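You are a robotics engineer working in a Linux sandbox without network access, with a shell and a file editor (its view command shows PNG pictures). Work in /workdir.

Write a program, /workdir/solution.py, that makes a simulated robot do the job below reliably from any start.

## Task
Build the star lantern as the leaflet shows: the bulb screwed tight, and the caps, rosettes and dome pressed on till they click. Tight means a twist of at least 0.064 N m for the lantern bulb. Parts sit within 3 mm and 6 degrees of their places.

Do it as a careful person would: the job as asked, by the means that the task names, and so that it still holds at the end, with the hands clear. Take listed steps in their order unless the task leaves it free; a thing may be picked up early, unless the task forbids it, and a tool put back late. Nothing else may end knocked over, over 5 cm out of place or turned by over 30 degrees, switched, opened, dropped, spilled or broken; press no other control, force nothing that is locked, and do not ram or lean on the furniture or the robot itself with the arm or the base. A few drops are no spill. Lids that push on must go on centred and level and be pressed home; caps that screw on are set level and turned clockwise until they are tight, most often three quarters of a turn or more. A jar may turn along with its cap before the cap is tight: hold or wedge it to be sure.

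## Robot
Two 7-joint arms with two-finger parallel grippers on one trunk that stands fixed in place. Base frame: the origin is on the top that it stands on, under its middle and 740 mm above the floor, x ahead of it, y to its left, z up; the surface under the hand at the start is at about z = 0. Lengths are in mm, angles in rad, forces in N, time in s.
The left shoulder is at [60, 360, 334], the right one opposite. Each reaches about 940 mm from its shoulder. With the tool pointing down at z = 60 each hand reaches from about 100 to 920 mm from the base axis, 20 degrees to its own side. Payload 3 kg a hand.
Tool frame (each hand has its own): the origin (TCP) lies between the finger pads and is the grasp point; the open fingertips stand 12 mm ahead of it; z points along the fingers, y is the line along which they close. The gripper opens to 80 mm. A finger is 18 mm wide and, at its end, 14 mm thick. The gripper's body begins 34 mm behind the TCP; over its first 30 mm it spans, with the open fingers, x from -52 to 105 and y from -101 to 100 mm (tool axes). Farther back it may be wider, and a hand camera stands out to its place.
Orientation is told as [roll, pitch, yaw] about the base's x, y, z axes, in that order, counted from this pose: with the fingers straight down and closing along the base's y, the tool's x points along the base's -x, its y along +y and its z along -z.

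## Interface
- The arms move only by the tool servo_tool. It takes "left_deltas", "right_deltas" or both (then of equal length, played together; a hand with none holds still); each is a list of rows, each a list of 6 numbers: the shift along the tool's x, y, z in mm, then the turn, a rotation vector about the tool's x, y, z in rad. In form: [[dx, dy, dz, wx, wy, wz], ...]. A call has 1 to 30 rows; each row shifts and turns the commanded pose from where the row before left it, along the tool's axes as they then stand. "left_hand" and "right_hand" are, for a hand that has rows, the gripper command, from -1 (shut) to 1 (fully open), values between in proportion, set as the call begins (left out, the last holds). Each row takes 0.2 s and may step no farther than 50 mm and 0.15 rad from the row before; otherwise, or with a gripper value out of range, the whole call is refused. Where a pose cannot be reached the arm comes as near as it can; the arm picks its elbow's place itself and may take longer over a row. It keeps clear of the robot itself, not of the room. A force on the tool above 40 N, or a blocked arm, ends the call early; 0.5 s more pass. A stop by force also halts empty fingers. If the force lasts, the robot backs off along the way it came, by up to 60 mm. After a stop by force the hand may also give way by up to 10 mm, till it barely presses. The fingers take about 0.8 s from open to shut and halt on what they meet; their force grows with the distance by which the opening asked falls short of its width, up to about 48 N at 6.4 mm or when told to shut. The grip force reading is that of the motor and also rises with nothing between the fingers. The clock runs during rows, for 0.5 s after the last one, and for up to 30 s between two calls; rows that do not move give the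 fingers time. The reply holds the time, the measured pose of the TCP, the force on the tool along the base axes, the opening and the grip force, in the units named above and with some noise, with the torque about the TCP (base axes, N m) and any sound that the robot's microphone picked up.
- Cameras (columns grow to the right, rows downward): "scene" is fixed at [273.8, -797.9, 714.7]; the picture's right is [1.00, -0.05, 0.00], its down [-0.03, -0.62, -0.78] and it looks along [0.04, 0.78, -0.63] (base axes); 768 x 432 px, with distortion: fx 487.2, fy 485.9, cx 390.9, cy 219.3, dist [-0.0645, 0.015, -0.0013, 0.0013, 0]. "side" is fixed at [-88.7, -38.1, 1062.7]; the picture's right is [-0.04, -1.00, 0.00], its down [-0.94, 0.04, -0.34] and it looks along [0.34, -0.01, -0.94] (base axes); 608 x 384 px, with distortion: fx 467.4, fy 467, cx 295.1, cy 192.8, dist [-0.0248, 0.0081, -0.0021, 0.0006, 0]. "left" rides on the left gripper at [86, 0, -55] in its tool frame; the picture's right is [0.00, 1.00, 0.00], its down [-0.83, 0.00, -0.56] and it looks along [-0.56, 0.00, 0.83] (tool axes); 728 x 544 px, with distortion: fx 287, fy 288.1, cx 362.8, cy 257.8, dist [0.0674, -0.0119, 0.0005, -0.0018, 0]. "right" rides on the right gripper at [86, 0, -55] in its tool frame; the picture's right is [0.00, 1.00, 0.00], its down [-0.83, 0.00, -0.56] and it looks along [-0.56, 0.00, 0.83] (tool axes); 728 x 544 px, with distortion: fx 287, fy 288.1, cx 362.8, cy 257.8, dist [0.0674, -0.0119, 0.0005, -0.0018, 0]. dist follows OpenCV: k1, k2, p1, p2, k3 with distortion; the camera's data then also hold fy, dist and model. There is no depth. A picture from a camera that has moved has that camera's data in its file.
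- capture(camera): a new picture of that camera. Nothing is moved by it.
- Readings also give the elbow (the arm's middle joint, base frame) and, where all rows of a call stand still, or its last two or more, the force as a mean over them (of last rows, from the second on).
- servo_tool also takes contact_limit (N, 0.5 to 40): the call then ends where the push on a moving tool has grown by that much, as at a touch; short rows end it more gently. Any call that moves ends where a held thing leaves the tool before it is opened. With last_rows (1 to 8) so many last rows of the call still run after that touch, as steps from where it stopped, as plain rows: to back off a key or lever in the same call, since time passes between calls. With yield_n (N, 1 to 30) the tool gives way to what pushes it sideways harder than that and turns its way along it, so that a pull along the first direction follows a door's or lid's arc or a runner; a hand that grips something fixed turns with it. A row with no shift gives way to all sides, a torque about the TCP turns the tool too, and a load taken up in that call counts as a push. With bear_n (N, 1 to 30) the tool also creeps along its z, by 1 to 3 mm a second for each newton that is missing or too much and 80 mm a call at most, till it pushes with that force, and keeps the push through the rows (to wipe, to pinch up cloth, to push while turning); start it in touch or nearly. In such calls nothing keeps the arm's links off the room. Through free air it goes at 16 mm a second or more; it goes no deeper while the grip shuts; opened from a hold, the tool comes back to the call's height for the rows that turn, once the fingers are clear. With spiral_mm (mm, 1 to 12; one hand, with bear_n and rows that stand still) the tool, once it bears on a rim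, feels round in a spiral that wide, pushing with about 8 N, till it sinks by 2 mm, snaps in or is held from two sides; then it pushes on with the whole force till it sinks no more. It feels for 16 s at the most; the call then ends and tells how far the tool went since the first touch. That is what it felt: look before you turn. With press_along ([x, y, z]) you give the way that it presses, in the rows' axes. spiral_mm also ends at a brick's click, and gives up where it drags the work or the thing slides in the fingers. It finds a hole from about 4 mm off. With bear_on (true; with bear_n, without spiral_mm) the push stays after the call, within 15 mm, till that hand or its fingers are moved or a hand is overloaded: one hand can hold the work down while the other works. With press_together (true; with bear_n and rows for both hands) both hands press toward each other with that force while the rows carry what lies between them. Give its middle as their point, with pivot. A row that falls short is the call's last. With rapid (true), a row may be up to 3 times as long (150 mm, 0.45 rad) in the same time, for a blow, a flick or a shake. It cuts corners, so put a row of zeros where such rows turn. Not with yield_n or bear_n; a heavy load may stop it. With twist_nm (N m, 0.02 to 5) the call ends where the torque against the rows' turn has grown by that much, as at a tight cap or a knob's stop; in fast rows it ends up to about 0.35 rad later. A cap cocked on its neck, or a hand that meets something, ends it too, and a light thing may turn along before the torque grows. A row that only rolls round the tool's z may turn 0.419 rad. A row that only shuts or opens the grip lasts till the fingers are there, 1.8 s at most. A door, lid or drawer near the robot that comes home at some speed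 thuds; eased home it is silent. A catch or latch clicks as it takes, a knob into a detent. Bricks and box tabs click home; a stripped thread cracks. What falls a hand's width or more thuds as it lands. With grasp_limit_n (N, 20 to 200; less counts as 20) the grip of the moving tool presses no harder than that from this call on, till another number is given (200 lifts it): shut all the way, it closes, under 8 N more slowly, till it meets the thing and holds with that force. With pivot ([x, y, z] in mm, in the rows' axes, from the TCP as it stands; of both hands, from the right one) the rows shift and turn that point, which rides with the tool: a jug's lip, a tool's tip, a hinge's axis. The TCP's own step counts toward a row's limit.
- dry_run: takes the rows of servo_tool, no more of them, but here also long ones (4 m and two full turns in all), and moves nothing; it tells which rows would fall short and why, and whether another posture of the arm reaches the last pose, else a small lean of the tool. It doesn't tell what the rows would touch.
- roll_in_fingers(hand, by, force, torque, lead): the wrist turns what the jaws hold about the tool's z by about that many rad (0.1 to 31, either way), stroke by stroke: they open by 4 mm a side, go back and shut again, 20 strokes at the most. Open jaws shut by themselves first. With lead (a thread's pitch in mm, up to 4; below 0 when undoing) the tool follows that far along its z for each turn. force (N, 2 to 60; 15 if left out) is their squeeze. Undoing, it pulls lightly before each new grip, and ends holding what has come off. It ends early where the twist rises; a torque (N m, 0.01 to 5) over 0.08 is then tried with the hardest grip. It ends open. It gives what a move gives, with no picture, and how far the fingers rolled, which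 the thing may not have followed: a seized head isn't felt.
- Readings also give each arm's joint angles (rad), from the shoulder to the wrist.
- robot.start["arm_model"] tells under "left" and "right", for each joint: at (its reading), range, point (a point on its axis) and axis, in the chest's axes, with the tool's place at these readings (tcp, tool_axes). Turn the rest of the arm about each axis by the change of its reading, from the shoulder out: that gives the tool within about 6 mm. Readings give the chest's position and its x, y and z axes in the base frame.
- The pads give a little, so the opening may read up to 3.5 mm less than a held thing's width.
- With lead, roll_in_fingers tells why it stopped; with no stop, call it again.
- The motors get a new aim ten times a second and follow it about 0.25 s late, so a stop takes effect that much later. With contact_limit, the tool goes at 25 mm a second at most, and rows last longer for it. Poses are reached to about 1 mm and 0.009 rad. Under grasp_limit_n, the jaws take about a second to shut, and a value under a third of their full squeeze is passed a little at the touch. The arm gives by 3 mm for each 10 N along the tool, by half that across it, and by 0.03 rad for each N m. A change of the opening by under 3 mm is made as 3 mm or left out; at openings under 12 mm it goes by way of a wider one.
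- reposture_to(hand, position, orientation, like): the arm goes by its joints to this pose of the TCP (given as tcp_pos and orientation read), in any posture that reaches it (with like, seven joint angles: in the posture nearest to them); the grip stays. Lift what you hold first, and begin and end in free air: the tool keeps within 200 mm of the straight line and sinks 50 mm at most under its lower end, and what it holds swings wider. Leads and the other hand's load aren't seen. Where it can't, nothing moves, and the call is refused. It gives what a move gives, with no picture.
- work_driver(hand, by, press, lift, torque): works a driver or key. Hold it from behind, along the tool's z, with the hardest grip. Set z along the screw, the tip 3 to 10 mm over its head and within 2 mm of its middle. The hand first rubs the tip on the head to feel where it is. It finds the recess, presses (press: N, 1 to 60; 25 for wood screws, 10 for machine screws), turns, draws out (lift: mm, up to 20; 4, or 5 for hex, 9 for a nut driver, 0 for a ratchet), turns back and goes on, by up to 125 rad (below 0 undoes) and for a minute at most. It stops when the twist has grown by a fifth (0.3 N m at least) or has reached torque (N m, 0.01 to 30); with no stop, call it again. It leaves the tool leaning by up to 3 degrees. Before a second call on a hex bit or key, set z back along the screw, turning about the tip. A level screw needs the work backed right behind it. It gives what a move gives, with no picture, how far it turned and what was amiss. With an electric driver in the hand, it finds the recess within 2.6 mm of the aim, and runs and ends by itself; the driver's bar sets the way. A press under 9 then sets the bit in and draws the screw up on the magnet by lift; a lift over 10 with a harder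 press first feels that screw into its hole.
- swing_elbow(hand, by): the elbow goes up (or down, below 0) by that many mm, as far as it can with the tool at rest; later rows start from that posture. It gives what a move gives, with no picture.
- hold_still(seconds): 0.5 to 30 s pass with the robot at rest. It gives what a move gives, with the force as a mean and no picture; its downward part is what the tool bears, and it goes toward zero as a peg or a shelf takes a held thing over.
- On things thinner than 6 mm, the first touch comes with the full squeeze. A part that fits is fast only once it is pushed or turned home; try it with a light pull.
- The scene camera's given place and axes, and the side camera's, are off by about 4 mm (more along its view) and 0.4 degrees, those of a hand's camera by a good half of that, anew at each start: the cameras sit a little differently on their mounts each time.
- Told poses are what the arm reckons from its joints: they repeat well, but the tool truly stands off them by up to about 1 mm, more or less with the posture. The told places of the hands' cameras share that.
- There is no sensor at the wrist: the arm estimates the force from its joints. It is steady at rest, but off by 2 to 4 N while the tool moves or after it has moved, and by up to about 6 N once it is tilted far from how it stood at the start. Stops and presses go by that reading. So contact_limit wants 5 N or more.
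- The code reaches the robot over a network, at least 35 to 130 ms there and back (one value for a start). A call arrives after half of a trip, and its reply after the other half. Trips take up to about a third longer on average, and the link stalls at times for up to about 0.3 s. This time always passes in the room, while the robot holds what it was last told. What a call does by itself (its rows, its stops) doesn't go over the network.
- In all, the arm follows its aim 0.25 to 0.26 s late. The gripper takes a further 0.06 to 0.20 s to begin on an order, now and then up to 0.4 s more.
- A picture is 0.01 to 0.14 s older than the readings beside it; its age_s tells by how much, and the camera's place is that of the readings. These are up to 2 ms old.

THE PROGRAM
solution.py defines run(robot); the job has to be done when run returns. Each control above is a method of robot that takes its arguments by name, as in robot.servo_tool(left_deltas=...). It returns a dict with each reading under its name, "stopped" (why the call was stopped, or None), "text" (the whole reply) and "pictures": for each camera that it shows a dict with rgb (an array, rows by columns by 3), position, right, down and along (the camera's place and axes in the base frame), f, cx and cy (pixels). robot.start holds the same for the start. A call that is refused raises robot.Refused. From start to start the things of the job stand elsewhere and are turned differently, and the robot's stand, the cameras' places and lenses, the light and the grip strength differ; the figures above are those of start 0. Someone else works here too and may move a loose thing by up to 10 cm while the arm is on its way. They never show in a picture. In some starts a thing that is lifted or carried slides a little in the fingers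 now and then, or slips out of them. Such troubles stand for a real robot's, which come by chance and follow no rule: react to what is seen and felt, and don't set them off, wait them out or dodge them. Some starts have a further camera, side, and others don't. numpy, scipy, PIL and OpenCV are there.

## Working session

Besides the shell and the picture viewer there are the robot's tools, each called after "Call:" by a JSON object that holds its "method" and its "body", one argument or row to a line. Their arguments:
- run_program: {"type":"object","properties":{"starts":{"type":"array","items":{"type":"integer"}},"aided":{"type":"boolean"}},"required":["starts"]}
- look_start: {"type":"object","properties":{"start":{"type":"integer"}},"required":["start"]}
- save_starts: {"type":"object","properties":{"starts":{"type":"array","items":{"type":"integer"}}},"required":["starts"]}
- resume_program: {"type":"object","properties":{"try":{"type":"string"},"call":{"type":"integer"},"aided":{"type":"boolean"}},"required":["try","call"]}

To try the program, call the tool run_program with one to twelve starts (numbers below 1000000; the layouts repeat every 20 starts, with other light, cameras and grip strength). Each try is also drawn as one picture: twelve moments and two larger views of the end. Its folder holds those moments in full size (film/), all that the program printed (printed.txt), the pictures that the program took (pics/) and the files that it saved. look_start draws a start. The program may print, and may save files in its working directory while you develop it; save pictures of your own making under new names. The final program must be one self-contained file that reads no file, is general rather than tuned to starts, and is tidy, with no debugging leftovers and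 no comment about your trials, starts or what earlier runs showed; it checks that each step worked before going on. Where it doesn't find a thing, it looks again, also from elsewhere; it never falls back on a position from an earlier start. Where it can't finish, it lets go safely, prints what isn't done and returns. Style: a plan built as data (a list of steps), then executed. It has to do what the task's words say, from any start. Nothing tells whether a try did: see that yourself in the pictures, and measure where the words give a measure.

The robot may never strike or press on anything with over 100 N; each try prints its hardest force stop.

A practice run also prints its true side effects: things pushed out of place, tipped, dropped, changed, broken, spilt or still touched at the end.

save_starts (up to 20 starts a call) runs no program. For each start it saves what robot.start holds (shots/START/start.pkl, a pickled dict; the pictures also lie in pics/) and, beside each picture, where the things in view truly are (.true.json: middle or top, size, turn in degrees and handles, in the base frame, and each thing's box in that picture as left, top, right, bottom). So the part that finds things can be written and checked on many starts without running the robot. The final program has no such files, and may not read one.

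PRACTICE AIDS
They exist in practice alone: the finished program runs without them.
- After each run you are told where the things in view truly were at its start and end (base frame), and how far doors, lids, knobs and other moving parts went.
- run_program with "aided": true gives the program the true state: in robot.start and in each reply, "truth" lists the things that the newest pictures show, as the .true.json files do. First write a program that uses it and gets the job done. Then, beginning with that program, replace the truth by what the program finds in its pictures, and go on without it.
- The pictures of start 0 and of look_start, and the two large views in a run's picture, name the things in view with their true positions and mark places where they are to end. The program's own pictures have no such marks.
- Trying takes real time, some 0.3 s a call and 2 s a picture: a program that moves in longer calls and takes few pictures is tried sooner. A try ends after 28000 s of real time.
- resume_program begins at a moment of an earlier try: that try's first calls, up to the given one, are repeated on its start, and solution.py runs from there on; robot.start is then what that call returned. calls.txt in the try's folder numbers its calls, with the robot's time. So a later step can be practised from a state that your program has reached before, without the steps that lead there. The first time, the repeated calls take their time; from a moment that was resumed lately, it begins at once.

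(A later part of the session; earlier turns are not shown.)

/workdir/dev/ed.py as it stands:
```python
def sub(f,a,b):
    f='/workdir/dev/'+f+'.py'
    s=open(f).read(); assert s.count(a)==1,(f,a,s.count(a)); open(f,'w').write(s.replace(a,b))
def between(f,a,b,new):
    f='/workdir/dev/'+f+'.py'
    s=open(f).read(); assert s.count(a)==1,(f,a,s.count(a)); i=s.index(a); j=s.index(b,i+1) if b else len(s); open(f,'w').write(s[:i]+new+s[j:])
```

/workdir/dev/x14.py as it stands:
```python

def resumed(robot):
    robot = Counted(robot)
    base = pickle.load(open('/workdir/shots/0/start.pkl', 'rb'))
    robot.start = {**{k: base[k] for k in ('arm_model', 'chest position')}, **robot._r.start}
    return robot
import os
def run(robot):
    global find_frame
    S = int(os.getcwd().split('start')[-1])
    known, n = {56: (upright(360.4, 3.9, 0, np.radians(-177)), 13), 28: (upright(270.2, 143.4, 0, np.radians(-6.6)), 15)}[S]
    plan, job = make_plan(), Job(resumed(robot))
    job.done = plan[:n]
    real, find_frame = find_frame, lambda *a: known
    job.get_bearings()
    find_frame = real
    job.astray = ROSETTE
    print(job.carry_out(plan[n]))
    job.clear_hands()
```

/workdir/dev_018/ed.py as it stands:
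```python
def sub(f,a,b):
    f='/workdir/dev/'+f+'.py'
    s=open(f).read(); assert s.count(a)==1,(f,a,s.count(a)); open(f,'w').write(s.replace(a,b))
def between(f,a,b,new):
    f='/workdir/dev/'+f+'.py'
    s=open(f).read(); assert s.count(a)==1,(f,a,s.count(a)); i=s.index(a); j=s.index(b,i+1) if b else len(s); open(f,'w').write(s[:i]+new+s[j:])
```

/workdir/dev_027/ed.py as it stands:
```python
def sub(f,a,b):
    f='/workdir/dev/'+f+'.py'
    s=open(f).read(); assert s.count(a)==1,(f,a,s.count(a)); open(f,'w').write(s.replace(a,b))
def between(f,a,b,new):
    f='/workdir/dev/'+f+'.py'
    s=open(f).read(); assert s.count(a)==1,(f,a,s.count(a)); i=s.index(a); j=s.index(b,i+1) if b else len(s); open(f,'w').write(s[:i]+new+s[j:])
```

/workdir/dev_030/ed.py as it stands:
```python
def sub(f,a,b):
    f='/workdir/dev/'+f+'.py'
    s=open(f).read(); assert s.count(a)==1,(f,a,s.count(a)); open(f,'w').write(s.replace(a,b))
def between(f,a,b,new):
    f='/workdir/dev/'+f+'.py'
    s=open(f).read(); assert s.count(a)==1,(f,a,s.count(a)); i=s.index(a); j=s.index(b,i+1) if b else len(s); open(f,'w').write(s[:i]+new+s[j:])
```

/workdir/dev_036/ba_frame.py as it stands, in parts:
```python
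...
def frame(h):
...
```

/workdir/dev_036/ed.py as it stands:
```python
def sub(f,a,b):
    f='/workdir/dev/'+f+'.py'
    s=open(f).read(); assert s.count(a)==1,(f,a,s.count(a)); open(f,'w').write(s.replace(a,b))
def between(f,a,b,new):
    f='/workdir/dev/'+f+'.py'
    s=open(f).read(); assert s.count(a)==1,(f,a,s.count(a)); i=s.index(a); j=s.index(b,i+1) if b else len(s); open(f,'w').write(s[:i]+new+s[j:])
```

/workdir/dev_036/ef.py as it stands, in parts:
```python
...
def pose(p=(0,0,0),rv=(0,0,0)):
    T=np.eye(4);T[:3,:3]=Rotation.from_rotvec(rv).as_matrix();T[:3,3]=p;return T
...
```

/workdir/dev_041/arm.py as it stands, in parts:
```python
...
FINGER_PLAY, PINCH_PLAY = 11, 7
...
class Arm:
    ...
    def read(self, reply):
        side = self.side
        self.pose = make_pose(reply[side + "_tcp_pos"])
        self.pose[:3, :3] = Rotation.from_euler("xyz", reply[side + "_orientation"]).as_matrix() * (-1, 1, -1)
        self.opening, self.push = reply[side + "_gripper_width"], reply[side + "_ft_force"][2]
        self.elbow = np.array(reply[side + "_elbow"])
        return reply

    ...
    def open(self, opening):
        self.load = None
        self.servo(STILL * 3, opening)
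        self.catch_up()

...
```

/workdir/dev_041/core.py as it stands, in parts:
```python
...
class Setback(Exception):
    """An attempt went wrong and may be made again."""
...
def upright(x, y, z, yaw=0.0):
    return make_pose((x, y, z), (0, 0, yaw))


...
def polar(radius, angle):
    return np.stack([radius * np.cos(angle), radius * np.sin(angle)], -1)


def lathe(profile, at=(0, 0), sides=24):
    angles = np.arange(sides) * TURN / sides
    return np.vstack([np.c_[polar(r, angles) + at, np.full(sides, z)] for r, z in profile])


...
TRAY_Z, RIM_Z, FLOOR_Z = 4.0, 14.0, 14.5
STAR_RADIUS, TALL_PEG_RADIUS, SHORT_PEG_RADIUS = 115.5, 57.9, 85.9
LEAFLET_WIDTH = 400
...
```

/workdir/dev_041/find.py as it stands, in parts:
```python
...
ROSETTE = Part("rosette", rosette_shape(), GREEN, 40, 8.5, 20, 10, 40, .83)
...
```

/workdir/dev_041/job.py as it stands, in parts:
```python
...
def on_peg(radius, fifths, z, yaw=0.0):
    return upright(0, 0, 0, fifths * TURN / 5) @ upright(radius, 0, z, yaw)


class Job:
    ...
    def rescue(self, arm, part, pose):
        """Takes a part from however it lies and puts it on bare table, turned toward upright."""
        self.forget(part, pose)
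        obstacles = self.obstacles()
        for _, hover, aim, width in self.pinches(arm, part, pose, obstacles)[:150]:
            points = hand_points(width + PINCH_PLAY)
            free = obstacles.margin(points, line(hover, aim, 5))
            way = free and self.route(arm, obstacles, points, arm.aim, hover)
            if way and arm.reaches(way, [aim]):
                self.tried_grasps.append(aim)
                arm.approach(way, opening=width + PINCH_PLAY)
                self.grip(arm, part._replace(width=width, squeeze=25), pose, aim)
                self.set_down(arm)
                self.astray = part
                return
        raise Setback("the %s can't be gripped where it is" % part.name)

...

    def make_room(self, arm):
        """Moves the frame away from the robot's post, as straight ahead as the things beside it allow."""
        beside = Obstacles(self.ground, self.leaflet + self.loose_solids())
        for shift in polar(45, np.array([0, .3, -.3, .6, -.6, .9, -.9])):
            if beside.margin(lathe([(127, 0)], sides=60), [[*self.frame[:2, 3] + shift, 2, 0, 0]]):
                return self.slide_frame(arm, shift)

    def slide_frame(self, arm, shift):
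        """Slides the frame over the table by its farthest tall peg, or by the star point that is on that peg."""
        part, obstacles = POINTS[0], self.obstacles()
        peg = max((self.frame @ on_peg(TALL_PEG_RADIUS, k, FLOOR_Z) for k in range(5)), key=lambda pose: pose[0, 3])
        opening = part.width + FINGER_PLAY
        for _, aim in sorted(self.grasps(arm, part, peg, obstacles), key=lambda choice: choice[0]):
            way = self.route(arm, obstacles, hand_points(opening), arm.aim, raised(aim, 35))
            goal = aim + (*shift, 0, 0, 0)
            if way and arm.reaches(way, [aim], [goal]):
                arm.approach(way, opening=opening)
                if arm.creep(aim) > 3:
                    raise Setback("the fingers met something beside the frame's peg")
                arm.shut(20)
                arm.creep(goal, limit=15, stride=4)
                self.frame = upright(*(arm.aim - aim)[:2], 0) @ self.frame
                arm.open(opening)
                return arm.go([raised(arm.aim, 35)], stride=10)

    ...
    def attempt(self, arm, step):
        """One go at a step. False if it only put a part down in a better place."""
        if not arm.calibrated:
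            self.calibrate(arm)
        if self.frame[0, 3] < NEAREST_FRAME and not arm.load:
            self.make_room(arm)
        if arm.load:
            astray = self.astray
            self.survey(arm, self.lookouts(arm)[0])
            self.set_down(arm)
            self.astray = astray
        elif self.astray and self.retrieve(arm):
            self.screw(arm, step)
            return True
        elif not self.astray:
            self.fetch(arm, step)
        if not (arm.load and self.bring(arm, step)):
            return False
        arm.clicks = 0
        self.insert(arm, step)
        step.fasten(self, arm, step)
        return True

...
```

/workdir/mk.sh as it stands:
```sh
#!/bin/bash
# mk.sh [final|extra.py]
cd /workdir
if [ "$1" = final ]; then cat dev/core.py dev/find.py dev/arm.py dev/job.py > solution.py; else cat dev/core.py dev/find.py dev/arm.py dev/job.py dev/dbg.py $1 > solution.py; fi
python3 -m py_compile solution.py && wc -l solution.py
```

```bash
cd /workdir && python3 - <<'EOF'
exec(open('/workdir/dev/ed.py').read())
sub('job', '''    def make_room(self, arm):
        """Moves the frame away from the robot's post, as straight ahead as the things beside it allow."""''',
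'''    def make_room(self, arm, away_from, distance):
        """Moves the frame away from a place, as straight as the things beside it allow."""
        ahead = self.frame[:2, 3] - away_from''')
sub('job', "for shift in polar(45, np.array([0, .3, -.3, .6, -.6, .9, -.9])):", "for shift in polar(distance, np.arctan2(ahead[1], ahead[0]) + np.array([0, .3, -.3, .6, -.6, .9, -.9])):")
sub('job', "by its farthest tall peg,", "by its leading tall peg,")
sub('job', '''        peg = max((self.frame @ on_peg(TALL_PEG_RADIUS, k, FLOOR_Z) for k in range(5)), key=lambda pose: pose[0, 3])
        opening = part.width + FINGER_PLAY
''', '''        pegs = [self.frame @ on_peg(TALL_PEG_RADIUS, k, FLOOR_Z) for k in range(5)]
        peg, opening = max(pegs, key=lambda pose: pose[:2, 3] @ shift), part.width + FINGER_PLAY
''')
sub('job', "            self.make_room(arm)\n", "            self.make_room(arm, away_from=(0, self.frame[1, 3]), distance=45)\n")
sub('job', '''        raise Setback("the %s can't be gripped where it is" % part.name)''', '''        if 0 < norm(pose[:2, 3] - self.frame[:2, 3]) - FRAME_RADIUS < 40:
            self.make_room(arm, away_from=pose[:2, 3], distance=20)
        raise Setback("the %s can't be gripped where it is" % part.name)''')
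sub('job', "lathe([(127, 0)], sides=60)", "lathe([(FRAME_RADIUS + 1, 0)], sides=60)")
sub('core', "STAR_RADIUS, TALL_PEG_RADIUS, SHORT_PEG_RADIUS = 115.5, 57.9, 85.9", "FRAME_RADIUS, STAR_RADIUS, TALL_PEG_RADIUS, SHORT_PEG_RADIUS = 126, 115.5, 57.9, 85.9")
s = open('/workdir/dev/x14.py').read()
s = s.replace("15)}[S]", "15), 64: (upright(292.5, -1.5, 0, np.radians(-85)), 6)}[S]").replace("job.astray = ROSETTE", "job.astray = plan[n].part; job.loose = [f for f in job.loose if norm(f[1][:2, 3] - known[:2, 3]) > 150]")
open('/workdir/dev/x14.py', 'w').write(s)
EOF
grep "fit_frame" runs/041_start64/log.txt | sed -n '30,34p'; sed -n '436,438p' runs/041_start64/calls.txt; ./mk.sh dev/x14.py
```

```text
~ #291 fit_frame [292.2 -1. -0.35 -0.1 -0.02 -85.32] d[0.46 0.04 -0.35 -0.05 -0.08 -0.04] n688 s0.82
~ #308 fit_frame [290.05 -4.46 0.25 0.05 -0. -85.55] d[3.28 -2.43 0.25 0.03 0.03 -0.23] n39 s0.51
~ #308 fit_frame [286.01 1.3 0.47 -0.02 -0.05 54.84] d[-7.21 2.43 0.47 -0.04 -0.04 -1.95] n45 s0.50
~ #317 fit_frame [292.2 -1. 0. 0. 0. -85.32] d[0. 0. 0. 0. 0. -0.] n0 s0.00
~ #333 fit_frame [292.2 -1. 0. 0. 0. -85.32] d[0. 0. 0. 0. 0. -0.] n0 s0.00
436 866.1 s dry_run
437 869.7 s servo_tool
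438 869.8 s capture
1628 solution.py
```

Call:
{"method": "resume_program", "body": {
  "try": "041_start64",
  "call": 437
}}

```text
start 64: the program ran to its end; ended at 1123 s after 133 calls; force stops 0; side effects: none; picture: runs/042_start64/film.png
truly, at the start (base frame, mm): lantern frame middle [293.0, -8.0, 22.0], turned -175.0 degrees; red star point middle [404.0, 254.0, 14.0], turned -84.0 degrees; yellow star point middle [239.0, 376.0, 14.0], turned -102.0 degrees; blue star point middle [411.0, 358.0, 14.0], turned -89.0 degrees; orange star point middle [241.0, 266.0, 14.0], turned -80.0 degrees; purple star point middle [324.0, 370.0, 14.0], turned -99.0 degrees; brass cap middle [285.0, -235.0, 13.0], turned -90.0 degrees; brass cap middle [235.0, -270.0, 13.0], turned -90.0 degrees; brass cap middle [282.0, -310.0, 13.0], turned -90.0 degrees; brass cap middle [235.0, -350.0, 13.0], turned -90.0 degrees; brass cap middle [285.0, -385.0, 13.0], turned -90.0 degrees; green rosette middle [420.0, -238.0, 14.0], turned -90.0 degrees; green rosette middle [422.0, -308.0, 14.0], turned -73.0 degrees; green rosette middle [350.0, -240.0, 14.0], turned -56.0 degrees; green rosette middle [348.0, -310.0, 14.0], turned -39.0 degrees; green rosette middle [350.0, -380.0, 14.0], turned -22.0 degrees
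truly, at the end (base frame, mm): lantern frame middle [286.0, 4.0, 22.0], turned -177.0 degrees; red star point middle [289.0, -60.0, 24.0], turned -87.0 degrees; yellow star point middle [354.0, -7.0, 24.0], turned -16.0 degrees; blue star point middle [325.0, 73.0, 24.0], turned 56.0 degrees; orange star point middle [239.0, 70.0, 24.0], turned 130.0 degrees; purple star point middle [217.0, -13.0, 24.0], turned -159.0 degrees; brass cap middle [288.0, -45.0, 43.0], turned 159.0 degrees; brass cap middle [235.0, -270.0, 13.0], turned -90.0 degrees; brass cap middle [282.0, -310.0, 13.0], turned -90.0 degrees; brass cap middle [235.0, -350.0, 13.0], turned -90.0 degrees; brass cap middle [285.0, -385.0, 13.0], turned -90.0 degrees; green rosette middle [420.0, -238.0, 14.0], turned -90.0 degrees; green rosette middle [422.0, -308.0, 14.0], turned -73.0 degrees; green rosette middle [350.0, -240.0, 14.0], turned -56.0 degrees; green rosette middle [348.0, -310.0, 14.0], turned -39.0 degrees; green rosette middle [350.0, -380.0, 14.0], turned -22.0 degrees
cap 1: the cap can't be gripped where it is
True
```

```bash
cd /workdir; ./mk.sh final && awk 'length>120{print FILENAME": "FNR": "length}' solution.py; grep -n "print(\|open(\|pickle\|import " solution.py; python3 - <<'EOF'
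import ast, re
src = open('/workdir/solution.py').read()
t = ast.parse(src)
names = set()
for n in ast.walk(t):
    if isinstance(n, (ast.FunctionDef, ast.ClassDef)): names.add(n.name)
for n in t.body:
    if isinstance(n, ast.Assign):
        for x in ast.walk(n):
            if isinstance(x, ast.Name) and isinstance(x.ctx, ast.Store): names.add(x.id)
    if isinstance(n, (ast.Import, ast.ImportFrom)):
        names |= {a.asname or a.name for a in n.names}
print('unused:', [n for n in names if len(re.findall(r'\b%s\b' % n, src)) < 2])
EOF
diff <(cat dev_036/{core,find,arm,job}.py) solution.py
```

```text
1519 solution.py
7:from collections import namedtuple
8:from itertools import islice
10:import cv2
11:import numpy as np
12:from numpy.linalg import inv, norm
13:from scipy.spatial import ConvexHull
14:from scipy.spatial.transform import Rotation
450:def footprint(part):
459:        mask, area = view.shows(part.paint) & (view.paint(others)[0] == BARE), footprint(part)
491:    return [middle for middle, _ in blobs(patches, .15 * footprint(part), 4 * footprint(part))]
781:            self.open(min(80, self.opening + FINGER_PLAY))
851:    def open(self, opening):
1289:        arm.open(part.width + FINGER_PLAY)
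1331:                arm.open(opening)
1390:                arm.open(bulb.width + 8)
1398:                arm.open(bulb.width + 8)
1467:                print("%s: %s" % (step.name, setback))
1516:            print(setback)
1519:    print("Not done: " + ", ".join(missing) if missing else "The lantern is built.")
unused: ['run']
107c107
< STAR_RADIUS, TALL_PEG_RADIUS, SHORT_PEG_RADIUS = 115.5, 57.9, 85.9
---
> FRAME_RADIUS, STAR_RADIUS, TALL_PEG_RADIUS, SHORT_PEG_RADIUS = 126, 115.5, 57.9, 85.9
559a560
> HAND_HEEL = np.array([-53, 0, -36])
564c565
< STEEPEST_SEATING = np.radians(37)
---
> STEEPEST_SEATING, EASY_SET_DOWN, STEEPEST_SET_DOWN = np.radians([37, 44, 62])
604c605
< def righting_lean(hold):
---
> def righting_lean(part, hold):
607c608
<     The higher the grip is over the part's foot, the farther the hand can lean before its back meets the table.
---
>     The hand leans steeply only as far as the part hangs lower than the hand's heel.
609,612c610,615
<     axis, grip_height = hold[:3, 2], inv(hold)[2, 3]
<     steepest = np.radians(np.interp(grip_height, (14, 33), (44, 62)))
<     lean = np.clip(np.arctan2(axis[0], -axis[2]), PINCH_LEANS[0], steepest)
<     return lean, np.arccos(np.clip(axis @ (np.sin(lean), 0, -np.cos(lean)), -1, 1))
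---
>     axis, corners = hold[:3, 2], apply(hold, np.vstack([points for points, _ in part.shape]))
>     wanted = np.clip(np.arctan2(axis[0], -axis[2]), PINCH_LEANS[0], STEEPEST_SET_DOWN)
>     leans = np.linspace(min(wanted, EASY_SET_DOWN), wanted, 19)
>     ups = np.array([np.sin(leans), 0 * leans, -np.cos(leans)])
>     best = np.flatnonzero((corners @ ups).min(0) < HAND_HEEL @ ups - 2).max(initial=0)
>     return leans[best], np.arccos(np.clip(axis @ ups[:, best], -1, 1))
903c906
<         self.leaflet, self.loose, self.done, self.failed_grasps = [], [], [], []
---
>         self.leaflet, self.loose, self.done, self.tried_grasps = [], [], [], []
1058,1059c1061,1062
<         """The cost of a grasp for a twisted wrist, a cramped elbow or forearm, and earlier failures of its like."""
<         failures = sum(norm((aim - other)[:3]) < 20 and norm((aim - other)[3:]) < .4 for other in self.failed_grasps)
---
>         """The cost of a grasp for a twisted wrist, a cramped elbow or forearm, and earlier goes at its like."""
>         repeats = sum(norm((aim - other)[:3]) < 20 and norm((aim - other)[3:]) < .4 for other in self.tried_grasps)
1061c1064
<         return .25 * abs(arm.twist(aim)) + cramp + failures
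---
>         return .25 * abs(arm.twist(aim)) + cramp + repeats
1097c1100
<                         tilt = righting_lean(inv(aim_pose(aim)) @ pose)[1]
---
>                         tilt = righting_lean(part, inv(aim_pose(aim)) @ pose)[1]
1153,1154c1156,1157
<             failures = sum(norm(pose[:2, 3] - aim[:2]) < 20 for aim in self.failed_grasps)
<             return failures, -norm(pose[:2, 3] - arm.shoulder[:2])
---
>             repeats = sum(norm(pose[:2, 3] - aim[:2]) < 20 for aim in self.tried_grasps)
>             return repeats, -norm(pose[:2, 3] - arm.shoulder[:2])
1169d1171
<         self.failed_grasps.append(grasp)
1177d1178
<         self.failed_grasps.pop()
1181a1183
>         self.tried_grasps.append(grasp)
1189d1190
<                 self.failed_grasps.append(grasp)
1207c1208
<         lean, tilt = righting_lean(hold)
---
>         lean, tilt = righting_lean(part, hold)
1228c1229,1231
<                 arm.approach(way)
---
>                 arm.go(way[:-1])
>                 arm.lift_elbow()
>                 arm.approach(way[-2:])
1243a1247
>                 self.tried_grasps.append(aim)
1248a1253,1254
>         if 0 < norm(pose[:2, 3] - self.frame[:2, 3]) - FRAME_RADIUS < 40:
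>             self.make_room(arm, away_from=pose[:2, 3], distance=20)
1302,1303c1308,1310
<     def make_room(self, arm):
<         """Moves the frame away from the robot's post, as straight ahead as the things beside it allow."""
---
>     def make_room(self, arm, away_from, distance):
>         """Moves the frame away from a place, as straight as the things beside it allow."""
>         ahead = self.frame[:2, 3] - away_from
1305,1306c1312,1313
<         for shift in polar(45, np.array([0, .3, -.3, .6, -.6, .9, -.9])):
<             if beside.margin(lathe([(127, 0)], sides=60), [[*self.frame[:2, 3] + shift, 2, 0, 0]]):
---
>         for shift in polar(distance, np.arctan2(ahead[1], ahead[0]) + np.array([0, .3, -.3, .6, -.6, .9, -.9])):
>             if beside.margin(lathe([(FRAME_RADIUS + 1, 0)], sides=60), [[*self.frame[:2, 3] + shift, 2, 0, 0]]):
1310c1317
<         """Slides the frame over the table by its farthest tall peg, or by the star point that is on that peg."""
---
>         """Slides the frame over the table by its leading tall peg, or by the star point that is on that peg."""
1312,1313c1319,1320
<         peg = max((self.frame @ on_peg(TALL_PEG_RADIUS, k, FLOOR_Z) for k in range(5)), key=lambda pose: pose[0, 3])
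<         opening = part.width + FINGER_PLAY
---
>         pegs = [self.frame @ on_peg(TALL_PEG_RADIUS, k, FLOOR_Z) for k in range(5)]
>         peg, opening = max(pegs, key=lambda pose: pose[:2, 3] @ shift), part.width + FINGER_PLAY
1431c1438
<             self.make_room(arm)
---
>             self.make_room(arm, away_from=(0, self.frame[1, 3]), distance=45)
1451c1458
<         arm, self.failed_grasps = self.arms[step.side], []
---
>         arm, self.tried_grasps = self.arms[step.side], []
```

```bash
cd /workdir && cp solution.py sol_043.py && mkdir -p dev_043 && cp dev/{core,find,arm,job}.py dev_043/
```

```text
(no output)
```

Call:
{"method": "run_program", "body": {
  "starts": [212,213,214,215,216,217,218,219,220,221,222,223]
}}

```text
start 212: the program ran to its end; ended at 901 s after 555 calls; force stops 0; side effects: none; picture: runs/043_start212/film.png
truly, at the start (base frame, mm): lantern frame middle [326.0, -13.0, 22.0], turned -99.0 degrees; red star point middle [414.0, 252.0, 14.0], turned -78.0 degrees; yellow star point middle [236.0, 356.0, 14.0], turned -96.0 degrees; blue star point middle [409.0, 357.0, 14.0], turned -83.0 degrees; orange star point middle [250.0, 247.0, 14.0], turned -74.0 degrees; purple star point middle [321.0, 359.0, 14.0], turned -93.0 degrees; brass cap middle [275.0, -231.0, 13.0], turned -92.0 degrees; brass cap middle [225.0, -264.0, 13.0], turned -92.0 degrees; brass cap middle [270.0, -306.0, 13.0], turned -92.0 degrees; brass cap middle [222.0, -344.0, 13.0], turned -92.0 degrees; brass cap middle [271.0, -381.0, 13.0], turned -92.0 degrees; green rosette middle [410.0, -237.0, 14.0], turned -92.0 degrees; green rosette middle [410.0, -307.0, 14.0], turned -75.0 degrees; green rosette middle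 [340.0, -237.0, 14.0], turned -58.0 degrees; green rosette middle [336.0, -307.0, 14.0], turned -41.0 degrees; green rosette middle [336.0, -377.0, 14.0], turned -24.0 degrees
truly, at the end (base frame, mm): lantern frame middle [324.0, -13.0, 22.0], turned -99.0 degrees; red star point middle [386.0, -23.0, 24.0], turned -9.0 degrees; yellow star point middle [348.0, 52.0, 24.0], turned 63.0 degrees; blue star point middle [264.0, 40.0, 24.0], turned 134.0 degrees; orange star point middle [250.0, -44.0, 24.0], turned -153.0 degrees; purple star point middle [326.0, -83.0, 24.0], turned -81.0 degrees; brass cap middle [372.0, -21.0, 43.0], turned -72.0 degrees; brass cap middle [263.0, -37.0, 43.0], turned -53.0 degrees; brass cap middle [342.0, 40.0, 43.0], turned -42.0 degrees; brass cap middle [324.0, -69.0, 43.0], turned -113.0 degrees; brass cap middle [275.0, 30.0, 43.0], turned -20.0 degrees; green rosette middle [392.0, 27.0, 24.0], turned -27.0 degrees; green rosette middle [302.0, 74.0, 24.0], turned -64.0 degrees; green rosette middle [230.0, 3.0, 24.0], turned -27.0 degrees; green rosette middle [276.0, -88.0, 24.0], turned -63.0 degrees; green rosette middle [376.0, -72.0, 24.0], turned -28.0 degrees
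purple point: the purple point isn't where it was
The lantern is built.

start 213: the program ran to its end; ended at 1089 s after 644 calls; force stops 0; side effects: none; picture: runs/043_start213/film.png
truly, at the start (base frame, mm): lantern frame middle [305.0, -25.0, 22.0], turned -86.0 degrees; red star point middle [412.0, 245.0, 14.0], turned -78.0 degrees; yellow star point middle [234.0, 349.0, 14.0], turned -96.0 degrees; blue star point middle [408.0, 349.0, 14.0], turned -83.0 degrees; orange star point middle [248.0, 240.0, 14.0], turned -74.0 degrees; purple star point middle [320.0, 352.0, 14.0], turned -93.0 degrees; brass cap middle [263.0, -229.0, 13.0], turned -88.0 degrees; brass cap middle [214.0, -265.0, 13.0], turned -88.0 degrees; brass cap middle [262.0, -304.0, 13.0], turned -88.0 degrees; brass cap middle [216.0, -345.0, 13.0], turned -88.0 degrees; brass cap middle [267.0, -379.0, 13.0], turned -88.0 degrees; green rosette middle [398.0, -228.0, 14.0], turned -88.0 degrees; green rosette middle [402.0, -298.0, 14.0], turned -71.0 degrees; green rosette middle [328.0, -232.0, 14.0], turned -54.0 degrees; green rosette middle [328.0, -302.0, 14.0], turned -37.0 degrees; green rosette middle [332.0, -372.0, 14.0], turned -20.0 degrees
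truly, at the end (base frame, mm): lantern frame middle [304.0, -26.0, 22.0], turned -85.0 degrees; red star point middle [367.0, -21.0, 24.0], turned 4.0 degrees; yellow star point middle [312.0, 43.0, 24.0], turned 77.0 degrees; blue star point middle [233.0, 10.0, 24.0], turned 149.0 degrees; orange star point middle [240.0, -75.0, 24.0], turned -139.0 degrees; purple star point middle [324.0, -94.0, 24.0], turned -67.0 degrees; brass cap middle [353.0, -22.0, 43.0], turned -69.0 degrees; brass cap middle [251.0, -64.0, 43.0], turned -57.0 degrees; brass cap middle [309.0, 30.0, 43.0], turned -49.0 degrees; brass cap middle [318.0, -80.0, 43.0], turned -86.0 degrees; brass cap middle [246.0, 4.0, 43.0], turned -17.0 degrees; green rosette middle [361.0, 29.0, 24.0], turned -85.0 degrees; green rosette middle [262.0, 53.0, 24.0], turned -52.0 degrees; green rosette middle [210.0, -34.0, 24.0], turned -12.0 degrees; green rosette middle [276.0, -110.0, 24.0], turned -120.0 degrees; green rosette middle [369.0, -71.0, 24.0], turned 95.0 degrees
cap 2: the cap left the fingers
cap 2: the right hand didn't get where it was sent
rosette 4: the rosette isn't where it was
The lantern is built.

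start 214: the program ran to its end; ended at 891 s after 518 calls; force stops 0; side effects: none; picture: runs/043_start214/film.png
truly, at the start (base frame, mm): lantern frame middle [339.0, 54.0, 22.0], turned -90.0 degrees; red star point middle [398.0, 313.0, 14.0], turned -76.0 degrees; yellow star point middle [216.0, 410.0, 14.0], turned -94.0 degrees; blue star point middle [389.0, 417.0, 14.0], turned -81.0 degrees; orange star point middle [235.0, 301.0, 14.0], turned -72.0 degrees; purple star point middle [302.0, 416.0, 14.0], turned -91.0 degrees; brass cap middle [285.0, -135.0, 13.0], turned -90.0 degrees; brass cap middle [235.0, -170.0, 13.0], turned -90.0 degrees; brass cap middle [282.0, -210.0, 13.0], turned -90.0 degrees; brass cap middle [235.0, -250.0, 13.0], turned -90.0 degrees; brass cap middle [285.0, -285.0, 13.0], turned -90.0 degrees; green rosette middle [420.0, -138.0, 14.0], turned -90.0 degrees; green rosette middle [422.0, -208.0, 14.0], turned -73.0 degrees; green rosette middle [350.0, -140.0, 14.0], turned -56.0 degrees; green rosette middle [348.0, -210.0, 14.0], turned -39.0 degrees; green rosette middle [350.0, -280.0, 14.0], turned -22.0 degrees
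truly, at the end (base frame, mm): lantern frame middle [340.0, 52.0, 22.0], turned -90.0 degrees; red star point middle [405.0, 52.0, 24.0], turned 0.0 degrees; yellow star point middle [355.0, 121.0, 24.0], turned 72.0 degrees; blue star point middle [274.0, 95.0, 24.0], turned 144.0 degrees; orange star point middle [274.0, 9.0, 24.0], turned -143.0 degrees; purple star point middle [355.0, -17.0, 24.0], turned -72.0 degrees; brass cap middle [390.0, 52.0, 43.0], turned -75.0 degrees; brass cap middle [285.0, 86.0, 43.0], turned -75.0 degrees; brass cap middle [350.0, 107.0, 43.0], turned -78.0 degrees; brass cap middle [350.0, -3.0, 43.0], turned -60.0 degrees; brass cap middle [285.0, 18.0, 43.0], turned -96.0 degrees; green rosette middle [401.0, 102.0, 24.0], turned 90.0 degrees; green rosette middle [305.0, 134.0, 24.0], turned -54.0 degrees; green rosette middle [246.0, 52.0, 24.0], turned -18.0 degrees; green rosette middle [305.0, -30.0, 24.0], turned -90.0 degrees; green rosette middle [401.0, 1.0, 24.0], turned -18.0 degrees
orange point: the dome isn't where it was
The lantern is built.

start 215: the program ran to its end; ended at 849 s after 528 calls; force stops 0; side effects: none; picture: runs/043_start215/film.png
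truly, at the start (base frame, mm): lantern frame middle [333.0, -18.0, 22.0], turned -97.0 degrees; red star point middle [388.0, 250.0, 14.0], turned -79.0 degrees; yellow star point middle [212.0, 357.0, 14.0], turned -97.0 degrees; blue star point middle [385.0, 355.0, 14.0], turned -84.0 degrees; orange star point middle [224.0, 247.0, 14.0], turned -75.0 degrees; purple star point middle [297.0, 358.0, 14.0], turned -94.0 degrees; brass cap middle [257.0, -248.0, 13.0], turned -85.0 degrees; brass cap middle [210.0, -287.0, 13.0], turned -85.0 degrees; brass cap middle [261.0, -323.0, 13.0], turned -85.0 degrees; brass cap middle [218.0, -367.0, 13.0], turned -85.0 degrees; brass cap middle [271.0, -397.0, 13.0], turned -85.0 degrees; green rosette middle [392.0, -238.0, 14.0], turned -85.0 degrees; green rosette middle [400.0, -308.0, 14.0], turned -68.0 degrees; green rosette middle [322.0, -247.0, 14.0], turned -51.0 degrees; green rosette middle [327.0, -317.0, 14.0], turned -34.0 degrees; green rosette middle [335.0, -386.0, 14.0], turned -17.0 degrees
truly, at the end (base frame, mm): lantern frame middle [332.0, -21.0, 22.0], turned -97.0 degrees; red star point middle [395.0, -29.0, 24.0], turned -6.0 degrees; yellow star point middle [354.0, 46.0, 24.0], turned 65.0 degrees; blue star point middle [271.0, 30.0, 24.0], turned 137.0 degrees; orange star point middle [260.0, -55.0, 24.0], turned -152.0 degrees; purple star point middle [337.0, -91.0, 24.0], turned -79.0 degrees; brass cap middle [381.0, -27.0, 43.0], turned -67.0 degrees; brass cap middle [272.0, -48.0, 43.0], turned -95.0 degrees; brass cap middle [281.0, 20.0, 43.0], turned -21.0 degrees; brass cap middle [334.0, -77.0, 43.0], turned -97.0 degrees; brass cap middle [348.0, 33.0, 43.0],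 turned -26.0 degrees; green rosette middle [399.0, 22.0, 24.0], turned 83.0 degrees; green rosette middle [307.0, 65.0, 24.0], turned -62.0 degrees; green rosette middle [238.0, -9.0, 24.0], turned -25.0 degrees; green rosette middle [386.0, -79.0, 24.0], turned 11.0 degrees; green rosette middle [287.0, -97.0, 24.0], turned 11.0 degrees
The lantern is built.

start 216: the program ran to its end; ended at 896 s after 579 calls; force stops 0; side effects: none; picture: runs/043_start216/film.png
truly, at the start (base frame, mm): lantern frame middle [352.0, 8.0, 22.0], turned 93.0 degrees; red star point middle [389.0, 244.0, 14.0], turned -84.0 degrees; yellow star point middle [223.0, 366.0, 14.0], turned -102.0 degrees; blue star point middle [396.0, 348.0, 14.0], turned -89.0 degrees; orange star point middle [226.0, 256.0, 14.0], turned -80.0 degrees; purple star point middle [309.0, 360.0, 14.0], turned -99.0 degrees; brass cap middle [285.0, -185.0, 13.0], turned -90.0 degrees; brass cap middle [235.0, -220.0, 13.0], turned -90.0 degrees; brass cap middle [282.0, -260.0, 13.0], turned -90.0 degrees; brass cap middle [235.0, -300.0, 13.0], turned -90.0 degrees; brass cap middle [285.0, -335.0, 13.0], turned -90.0 degrees; green rosette middle [420.0, -188.0, 14.0], turned -90.0 degrees; green rosette middle [422.0, -258.0, 14.0], turned -73.0 degrees; green rosette middle [350.0, -190.0, 14.0], turned -56.0 degrees; green rosette middle [348.0, -260.0, 14.0], turned -39.0 degrees; green rosette middle [350.0, -330.0, 14.0], turned -22.0 degrees
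truly, at the end (base frame, mm): lantern frame middle [353.0, 5.0, 22.0], turned 93.0 degrees; red star point middle [289.0, 2.0, 24.0], turned -177.0 degrees; yellow star point middle [342.0, -65.0, 24.0], turned -105.0 degrees; blue star point middle [423.0, -34.0, 24.0], turned -33.0 degrees; orange star point middle [418.0, 51.0, 24.0], turned 39.0 degrees; purple star point middle [336.0, 73.0, 24.0], turned 111.0 degrees; brass cap middle [303.0, 2.0, 43.0], turned -78.0 degrees; brass cap middle [406.0, 42.0, 43.0], turned -61.0 degrees; brass cap middle [346.0, -51.0, 43.0], turned -80.0 degrees; brass cap middle [340.0, 59.0, 43.0], turned -49.0 degrees; brass cap middle [410.0, -26.0, 43.0], turned -23.0 degrees; green rosette middle [294.0, -49.0, 24.0], turned 92.0 degrees; green rosette middle [392.0, -75.0, 24.0], turned -51.0 degrees; green rosette middle [447.0, 10.0, 24.0], turned -86.0 degrees; green rosette middle [383.0, 88.0, 24.0], turned -87.0 degrees; green rosette middle [289.0, 52.0, 24.0], turned 93.0 degrees
orange point: the left hand didn't get where it was sent
The lantern is built.

start 217: the program ran to its end; ended at 813 s after 507 calls; force stops 0; side effects: none; picture: runs/043_start217/film.png
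truly, at the start (base frame, mm): lantern frame middle [303.0, -10.0, 22.0], turned -98.0 degrees; red star point middle [406.0, 224.0, 14.0], turned -91.0 degrees; yellow star point middle [255.0, 365.0, 14.0], turned -109.0 degrees; blue star point middle [424.0, 327.0, 14.0], turned -96.0 degrees; orange star point middle [245.0, 255.0, 14.0], turned -87.0 degrees; purple star point middle [339.0, 349.0, 14.0], turned -106.0 degrees; brass cap middle [265.0, -226.0, 13.0], turned -91.0 degrees; brass cap middle [215.0, -260.0, 13.0], turned -91.0 degrees; brass cap middle [261.0, -301.0, 13.0], turned -91.0 degrees; brass cap middle [213.0, -340.0, 13.0], turned -91.0 degrees; brass cap middle [262.0, -376.0, 13.0], turned -91.0 degrees; green rosette middle [400.0, -232.0, 14.0], turned -91.0 degrees; green rosette middle [401.0, -302.0, 14.0], turned -74.0 degrees; green rosette middle [330.0, -232.0, 14.0], turned -57.0 degrees; green rosette middle [327.0, -302.0, 14.0], turned -40.0 degrees; green rosette middle [327.0, -372.0, 14.0], turned -23.0 degrees
truly, at the end (base frame, mm): lantern frame middle [305.0, -12.0, 22.0], turned -98.0 degrees; red star point middle [369.0, -21.0, 24.0], turned -8.0 degrees; yellow star point middle [329.0, 54.0, 24.0], turned 64.0 degrees; blue star point middle [244.0, 40.0, 24.0], turned 136.0 degrees; orange star point middle [233.0, -45.0, 24.0], turned -152.0 degrees; purple star point middle [309.0, -82.0, 24.0], turned -80.0 degrees; brass cap middle [354.0, -19.0, 43.0], turned -85.0 degrees; brass cap middle [245.0, -38.0, 43.0], turned -54.0 degrees; brass cap middle [322.0, 41.0, 43.0], turned -38.0 degrees; brass cap middle [306.0, -68.0, 43.0], turned -139.0 degrees; brass cap middle [254.0, 30.0, 43.0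], turned -18.0 degrees; green rosette middle [372.0, 29.0, 24.0], turned -26.0 degrees; green rosette middle [281.0, 74.0, 24.0], turned -62.0 degrees; green rosette middle [211.0, 1.0, 24.0], turned -25.0 degrees; green rosette middle [258.0, -88.0, 24.0], turned -62.0 degrees; green rosette middle [358.0, -71.0, 24.0], turned -26.0 degrees
The lantern is built.

start 218: the program ran to its end; ended at 906 s after 565 calls; force stops 0; side effects: none; picture: runs/043_start218/film.png
truly, at the start (base frame, mm): lantern frame middle [331.0, -31.0, 22.0], turned -92.0 degrees; red star point middle [394.0, 203.0, 14.0], turned -86.0 degrees; yellow star point middle [232.0, 331.0, 14.0], turned -104.0 degrees; blue star point middle [404.0, 308.0, 14.0], turned -91.0 degrees; orange star point middle [231.0, 221.0, 14.0], turned -82.0 degrees; purple star point middle [317.0, 322.0, 14.0], turned -101.0 degrees; brass cap middle [273.0, -232.0, 13.0], turned -93.0 degrees; brass cap middle [221.0, -264.0, 13.0], turned -93.0 degrees; brass cap middle [266.0, -306.0, 13.0], turned -93.0 degrees; brass cap middle [217.0, -344.0, 13.0], turned -93.0 degrees; brass cap middle [265.0, -381.0, 13.0], turned -93.0 degrees; green rosette middle [408.0, -241.0, 14.0], turned -93.0 degrees; green rosette middle [406.0, -311.0, 14.0], turned -76.0 degrees; green rosette middle [338.0, -240.0, 14.0], turned -59.0 degrees; green rosette middle [332.0, -310.0, 14.0], turned -42.0 degrees; green rosette middle [331.0, -380.0, 14.0], turned -25.0 degrees
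truly, at the end (base frame, mm): lantern frame middle [304.0, 12.0, 22.0], turned -94.0 degrees; red star point middle [369.0, 7.0, 24.0], turned -4.0 degrees; yellow star point middle [324.0, 79.0, 24.0], turned 68.0 degrees; blue star point middle [241.0, 59.0, 24.0], turned 140.0 degrees; orange star point middle [235.0, -27.0, 24.0], turned -148.0 degrees; purple star point middle [314.0, -58.0, 24.0], turned -76.0 degrees; brass cap middle [354.0, 8.0, 43.0], turned -75.0 degrees; brass cap middle [247.0, -19.0, 43.0], turned -49.0 degrees; brass cap middle [317.0, 66.0, 43.0], turned -64.0 degrees; brass cap middle [310.0, -44.0, 43.0], turned -106.0 degrees; brass cap middle [251.0, 49.0, 43.0], turned -9.0 degrees; green rosette middle [369.0, 58.0, 24.0], turned -22.0 degrees; green rosette middle [275.0, 96.0, 24.0], turned -58.0 degrees; green rosette middle [210.0, 18.0, 24.0], turned -22.0 degrees; green rosette middle [264.0, -68.0, 24.0], turned -94.0 degrees; green rosette middle [362.0, -43.0, 24.0], turned 86.0 degrees
bulb: the frame didn't look the same from all sides
yellow point: the yellow point isn't where it was
The lantern is built.

start 219: the program ran to its end; ended at 973 s after 614 calls; force stops 2, the hardest at 41 N; side effects: none; picture: runs/043_start219/film.png
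truly, at the start (base frame, mm): lantern frame middle [301.0, 112.0, 22.0], turned -91.0 degrees; red star point middle [379.0, 368.0, 14.0], turned -94.0 degrees; yellow star point middle [235.0, 516.0, 14.0], turned -112.0 degrees; blue star point middle [403.0, 470.0, 14.0], turned -99.0 degrees; orange star point middle [220.0, 407.0, 14.0], turned -90.0 degrees; purple star point middle [319.0, 496.0, 14.0], turned -109.0 degrees; brass cap middle [268.0, -84.0, 13.0], turned -90.0 degrees; brass cap middle [218.0, -119.0, 13.0], turned -90.0 degrees; brass cap middle [265.0, -159.0, 13.0], turned -90.0 degrees; brass cap middle [218.0, -199.0, 13.0], turned -90.0 degrees; brass cap middle [268.0, -234.0, 13.0], turned -90.0 degrees; green rosette middle [403.0, -87.0, 14.0], turned -90.0 degrees; green rosette middle [405.0, -157.0, 14.0], turned -73.0 degrees; green rosette middle [333.0, -89.0, 14.0], turned -56.0 degrees; green rosette middle [331.0, -159.0, 14.0], turned -39.0 degrees; green rosette middle [333.0, -229.0, 14.0], turned -22.0 degrees
truly, at the end (base frame, mm): lantern frame middle [302.0, 116.0, 22.0], turned -92.0 degrees; red star point middle [365.0, 113.0, 24.0], turned -2.0 degrees; yellow star point middle [318.0, 184.0, 24.0], turned 70.0 degrees; blue star point middle [236.0, 160.0, 24.0], turned 142.0 degrees; orange star point middle [233.0, 75.0, 24.0], turned -146.0 degrees; purple star point middle [313.0, 47.0, 24.0], turned -74.0 degrees; brass cap middle [351.0, 114.0, 43.0], turned -84.0 degrees; brass cap middle [313.0, 170.0, 43.0], turned -87.0 degrees; brass cap middle [247.0, 151.0, 43.0], turned -66.0 degrees; brass cap middle [309.0, 60.0, 43.0], turned -81.0 degrees; brass cap middle [245.0, 83.0, 43.0], turned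 -81.0 degrees; green rosette middle [364.0, 164.0, 24.0], turned -20.0 degrees; green rosette middle [269.0, 198.0, 24.0], turned -92.0 degrees; green rosette middle [207.0, 119.0, 24.0], turned -20.0 degrees; green rosette middle [264.0, 35.0, 24.0], turned -92.0 degrees; green rosette middle [361.0, 63.0, 24.0], turned -55.0 degrees
yellow point: the yellow point missed its seat
The lantern is built.

start 220: the program ran to its end; ended at 873 s after 551 calls; force stops 0; side effects: none; picture: runs/043_start220/film.png
truly, at the start (base frame, mm): lantern frame middle [285.0, 33.0, 22.0], turned -80.0 degrees; red star point middle [368.0, 286.0, 14.0], turned -76.0 degrees; yellow star point middle [186.0, 384.0, 14.0], turned -94.0 degrees; blue star point middle [359.0, 391.0, 14.0], turned -81.0 degrees; orange star point middle [204.0, 275.0, 14.0], turned -72.0 degrees; purple star point middle [272.0, 390.0, 14.0], turned -91.0 degrees; brass cap middle [235.0, -185.0, 13.0], turned -90.0 degrees; brass cap middle [185.0, -220.0, 13.0], turned -90.0 degrees; brass cap middle [232.0, -260.0, 13.0], turned -90.0 degrees; brass cap middle [185.0, -300.0, 13.0], turned -90.0 degrees; brass cap middle [235.0, -335.0, 13.0], turned -90.0 degrees; green rosette middle [370.0, -188.0, 14.0], turned -90.0 degrees; green rosette middle [372.0, -258.0, 14.0], turned -73.0 degrees; green rosette middle [300.0, -190.0, 14.0], turned -56.0 degrees; green rosette middle [298.0, -260.0, 14.0], turned -39.0 degrees; green rosette middle [300.0, -330.0, 14.0], turned -22.0 degrees
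truly, at the end (base frame, mm): lantern frame middle [285.0, 31.0, 22.0], turned -80.0 degrees; red star point middle [348.0, 42.0, 24.0], turned 10.0 degrees; yellow star point middle [287.0, 102.0, 24.0], turned 82.0 degrees; blue star point middle [212.0, 62.0, 24.0], turned 154.0 degrees; orange star point middle [225.0, -23.0, 24.0], turned -134.0 degrees; purple star point middle [311.0, -35.0, 24.0], turned -62.0 degrees; brass cap middle [333.0, 40.0, 43.0], turned -75.0 degrees; brass cap middle [224.0, 55.0, 43.0], turned -68.0 degrees; brass cap middle [285.0, 87.0, 43.0], turned -53.0 degrees; brass cap middle [303.0, -22.0, 43.0], turned -51.0 degrees; brass cap middle [236.0, -12.0, 43.0], turned -26.0 degrees; green rosette middle [336.0, 91.0, 24.0], turned -8.0 degrees; green rosette middle [236.0, 106.0, 24.0], turned -80.0 degrees; green rosette middle [192.0, 15.0, 24.0], turned -8.0 degrees; green rosette middle [264.0, -56.0, 24.0], turned -80.0 degrees; green rosette middle [354.0, -8.0, 24.0], turned 28.0 degrees
The lantern is built.

start 221: the program ran to its end; ended at 937 s after 555 calls; force stops 0; side effects: none; picture: runs/043_start221/film.png
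truly, at the start (base frame, mm): lantern frame middle [331.0, -36.0, 22.0], turned -89.0 degrees; red star point middle [403.0, 227.0, 14.0], turned -91.0 degrees; yellow star point middle [253.0, 369.0, 14.0], turned -109.0 degrees; blue star point middle [422.0, 330.0, 14.0], turned -96.0 degrees; orange star point middle [242.0, 260.0, 14.0], turned -87.0 degrees; purple star point middle [337.0, 352.0, 14.0], turned -106.0 degrees; brass cap middle [277.0, -254.0, 13.0], turned -85.0 degrees; brass cap middle [230.0, -294.0, 13.0], turned -85.0 degrees; brass cap middle [281.0, -329.0, 13.0], turned -85.0 degrees; brass cap middle [238.0, -373.0, 13.0], turned -85.0 degrees; brass cap middle [291.0, -404.0, 13.0], turned -85.0 degrees; green rosette middle [411.0, -245.0, 14.0], turned -85.0 degrees; green rosette middle [420.0, -314.0, 14.0], turned -68.0 degrees; green rosette middle [342.0, -253.0, 14.0], turned -51.0 degrees; green rosette middle [346.0, -323.0, 14.0], turned -34.0 degrees; green rosette middle [355.0, -393.0, 14.0], turned -17.0 degrees
truly, at the end (base frame, mm): lantern frame middle [324.0, -38.0, 22.0], turned -89.0 degrees; red star point middle [389.0, -38.0, 24.0], turned 1.0 degrees; yellow star point middle [338.0, 30.0, 24.0], turned 73.0 degrees; blue star point middle [257.0, 3.0, 24.0], turned 145.0 degrees; orange star point middle [258.0, -82.0, 24.0], turned -143.0 degrees; purple star point middle [340.0, -107.0, 24.0], turned -71.0 degrees; brass cap middle [374.0, -38.0, 43.0], turned -85.0 degrees; brass cap middle [269.0, -73.0, 43.0], turned -51.0 degrees; brass cap middle [268.0, -5.0, 43.0], turned -31.0 degrees; brass cap middle [334.0, -93.0, 43.0], turned -22.0 degrees; brass cap middle [333.0, 17.0, 43.0],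 turned -23.0 degrees; green rosette middle [385.0, 13.0, 24.0], turned -83.0 degrees; green rosette middle [288.0, 43.0, 24.0], turned -54.0 degrees; green rosette middle [230.0, -40.0, 24.0], turned -15.0 degrees; green rosette middle [386.0, -88.0, 24.0], turned 19.0 degrees; green rosette middle [290.0, -121.0, 24.0], turned 19.0 degrees
dome: the frame isn't where it was
The lantern is built.

start 222: the program ran to its end; ended at 850 s after 546 calls; force stops 0; side effects: none; picture: runs/043_start222/film.png
truly, at the start (base frame, mm): lantern frame middle [341.0, 32.0, 22.0], turned -99.0 degrees; red star point middle [389.0, 271.0, 14.0], turned -82.0 degrees; yellow star point middle [219.0, 388.0, 14.0], turned -100.0 degrees; blue star point middle [392.0, 376.0, 14.0], turned -87.0 degrees; orange star point middle [225.0, 278.0, 14.0], turned -78.0 degrees; purple star point middle [305.0, 385.0, 14.0], turned -97.0 degrees; brass cap middle [253.0, -185.0, 13.0], turned -86.0 degrees; brass cap middle [205.0, -223.0, 13.0], turned -86.0 degrees; brass cap middle [254.0, -260.0, 13.0], turned -86.0 degrees; brass cap middle [210.0, -303.0, 13.0], turned -86.0 degrees; brass cap middle [262.0, -335.0, 13.0], turned -86.0 degrees; green rosette middle [388.0, -180.0, 14.0], turned -86.0 degrees; green rosette middle [394.0, -250.0, 14.0], turned -69.0 degrees; green rosette middle [318.0, -186.0, 14.0], turned -52.0 degrees; green rosette middle [320.0, -256.0, 14.0], turned -35.0 degrees; green rosette middle [327.0, -326.0, 14.0], turned -18.0 degrees
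truly, at the end (base frame, mm): lantern frame middle [341.0, 32.0, 22.0], turned -99.0 degrees; red star point middle [404.0, 23.0, 24.0], turned -10.0 degrees; yellow star point middle [365.0, 99.0, 24.0], turned 63.0 degrees; blue star point middle [282.0, 84.0, 24.0], turned 135.0 degrees; orange star point middle [267.0, 1.0, 24.0], turned -153.0 degrees; purple star point middle [344.0, -38.0, 24.0], turned -81.0 degrees; brass cap middle [390.0, 25.0, 43.0], turned -80.0 degrees; brass cap middle [281.0, 8.0, 43.0], turned -71.0 degrees; brass cap middle [359.0, 85.0, 43.0], turned -54.0 degrees; brass cap middle [342.0, -23.0, 43.0], turned -112.0 degrees; brass cap middle [292.0, 75.0, 43.0], turned -18.0 degrees; green rosette middle [409.0, 73.0, 24.0], turned -27.0 degrees; green rosette middle [319.0, 119.0, 24.0], turned -63.0 degrees; green rosette middle [248.0, 47.0, 24.0], turned -27.0 degrees; green rosette middle [294.0, -43.0, 24.0], turned -99.0 degrees; green rosette middle [393.0, -27.0, 24.0], turned -27.0 degrees
The lantern is built.

start 223: the program ran to its end; ended at 711 s after 414 calls; force stops 0; side effects: none; picture: runs/043_start223/film.png
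truly, at the start (base frame, mm): lantern frame middle [311.0, -2.0, 22.0], turned -95.0 degrees; red star point middle [382.0, 236.0, 14.0], turned -89.0 degrees; yellow star point middle [226.0, 371.0, 14.0], turned -107.0 degrees; blue star point middle [397.0, 340.0, 14.0], turned -94.0 degrees; orange star point middle [220.0, 261.0, 14.0], turned -85.0 degrees; purple star point middle [311.0, 358.0, 14.0], turned -104.0 degrees; brass cap middle [241.0, -252.0, 13.0], turned -74.0 degrees; brass cap middle [202.0, -299.0, 13.0], turned -74.0 degrees; brass cap middle [258.0, -325.0, 13.0], turned -74.0 degrees; brass cap middle [223.0, -376.0, 13.0], turned -74.0 degrees; brass cap middle [281.0, -397.0, 13.0], turned -74.0 degrees; green rosette middle [371.0, -219.0, 14.0], turned -74.0 degrees; green rosette middle [392.0, -286.0, 14.0], turned -57.0 degrees; green rosette middle [305.0, -240.0, 14.0], turned -40.0 degrees; green rosette middle [321.0, -308.0, 14.0], turned -23.0 degrees; green rosette middle [342.0, -375.0, 14.0], turned -6.0 degrees
truly, at the end (base frame, mm): lantern frame middle [311.0, -4.0, 22.0], turned -95.0 degrees; red star point middle [382.0, 236.0, 14.0], turned -89.0 degrees; yellow star point middle [226.0, 371.0, 14.0], turned -107.0 degrees; blue star point middle [397.0, 340.0, 14.0], turned -94.0 degrees; orange star point middle [220.0, 261.0, 14.0], turned -85.0 degrees; purple star point middle [311.0, 358.0, 14.0], turned -104.0 degrees; brass cap middle [241.0, -252.0, 13.0], turned -74.0 degrees; brass cap middle [202.0, -299.0, 13.0], turned -74.0 degrees; brass cap middle [258.0, -325.0, 13.0], turned -74.0 degrees; brass cap middle [223.0, -376.0, 13.0], turned -74.0 degrees; brass cap middle [281.0, -397.0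, 13.0], turned -74.0 degrees; green rosette middle [371.0, -219.0, 14.0], turned -74.0 degrees; green rosette middle [392.0, -286.0, 14.0], turned -57.0 degrees; green rosette middle [305.0, -240.0, 14.0], turned -40.0 degrees; green rosette middle [321.0, -308.0, 14.0], turned -23.0 degrees; green rosette middle [342.0, -375.0, 14.0], turned -6.0 degrees
red point: no red point was found
red point: no red point was found
red point: no red point was found
red point: no red point was found
red point: no red point was found
red point: no red point was found
red point: no red point was found
red point: no red point was found
red point: no red point was found
red point: no red point was found
red point: no red point was found
red point: no red point was found
red point: no red point was found
red point: no red point was found
Not done: red point, blue point, purple point, orange point, yellow point, cap 1, cap 2, cap 3, cap 4, cap 5, rosette 1, rosette 2, rosette 3, rosette 4, rosette 5, dome
```

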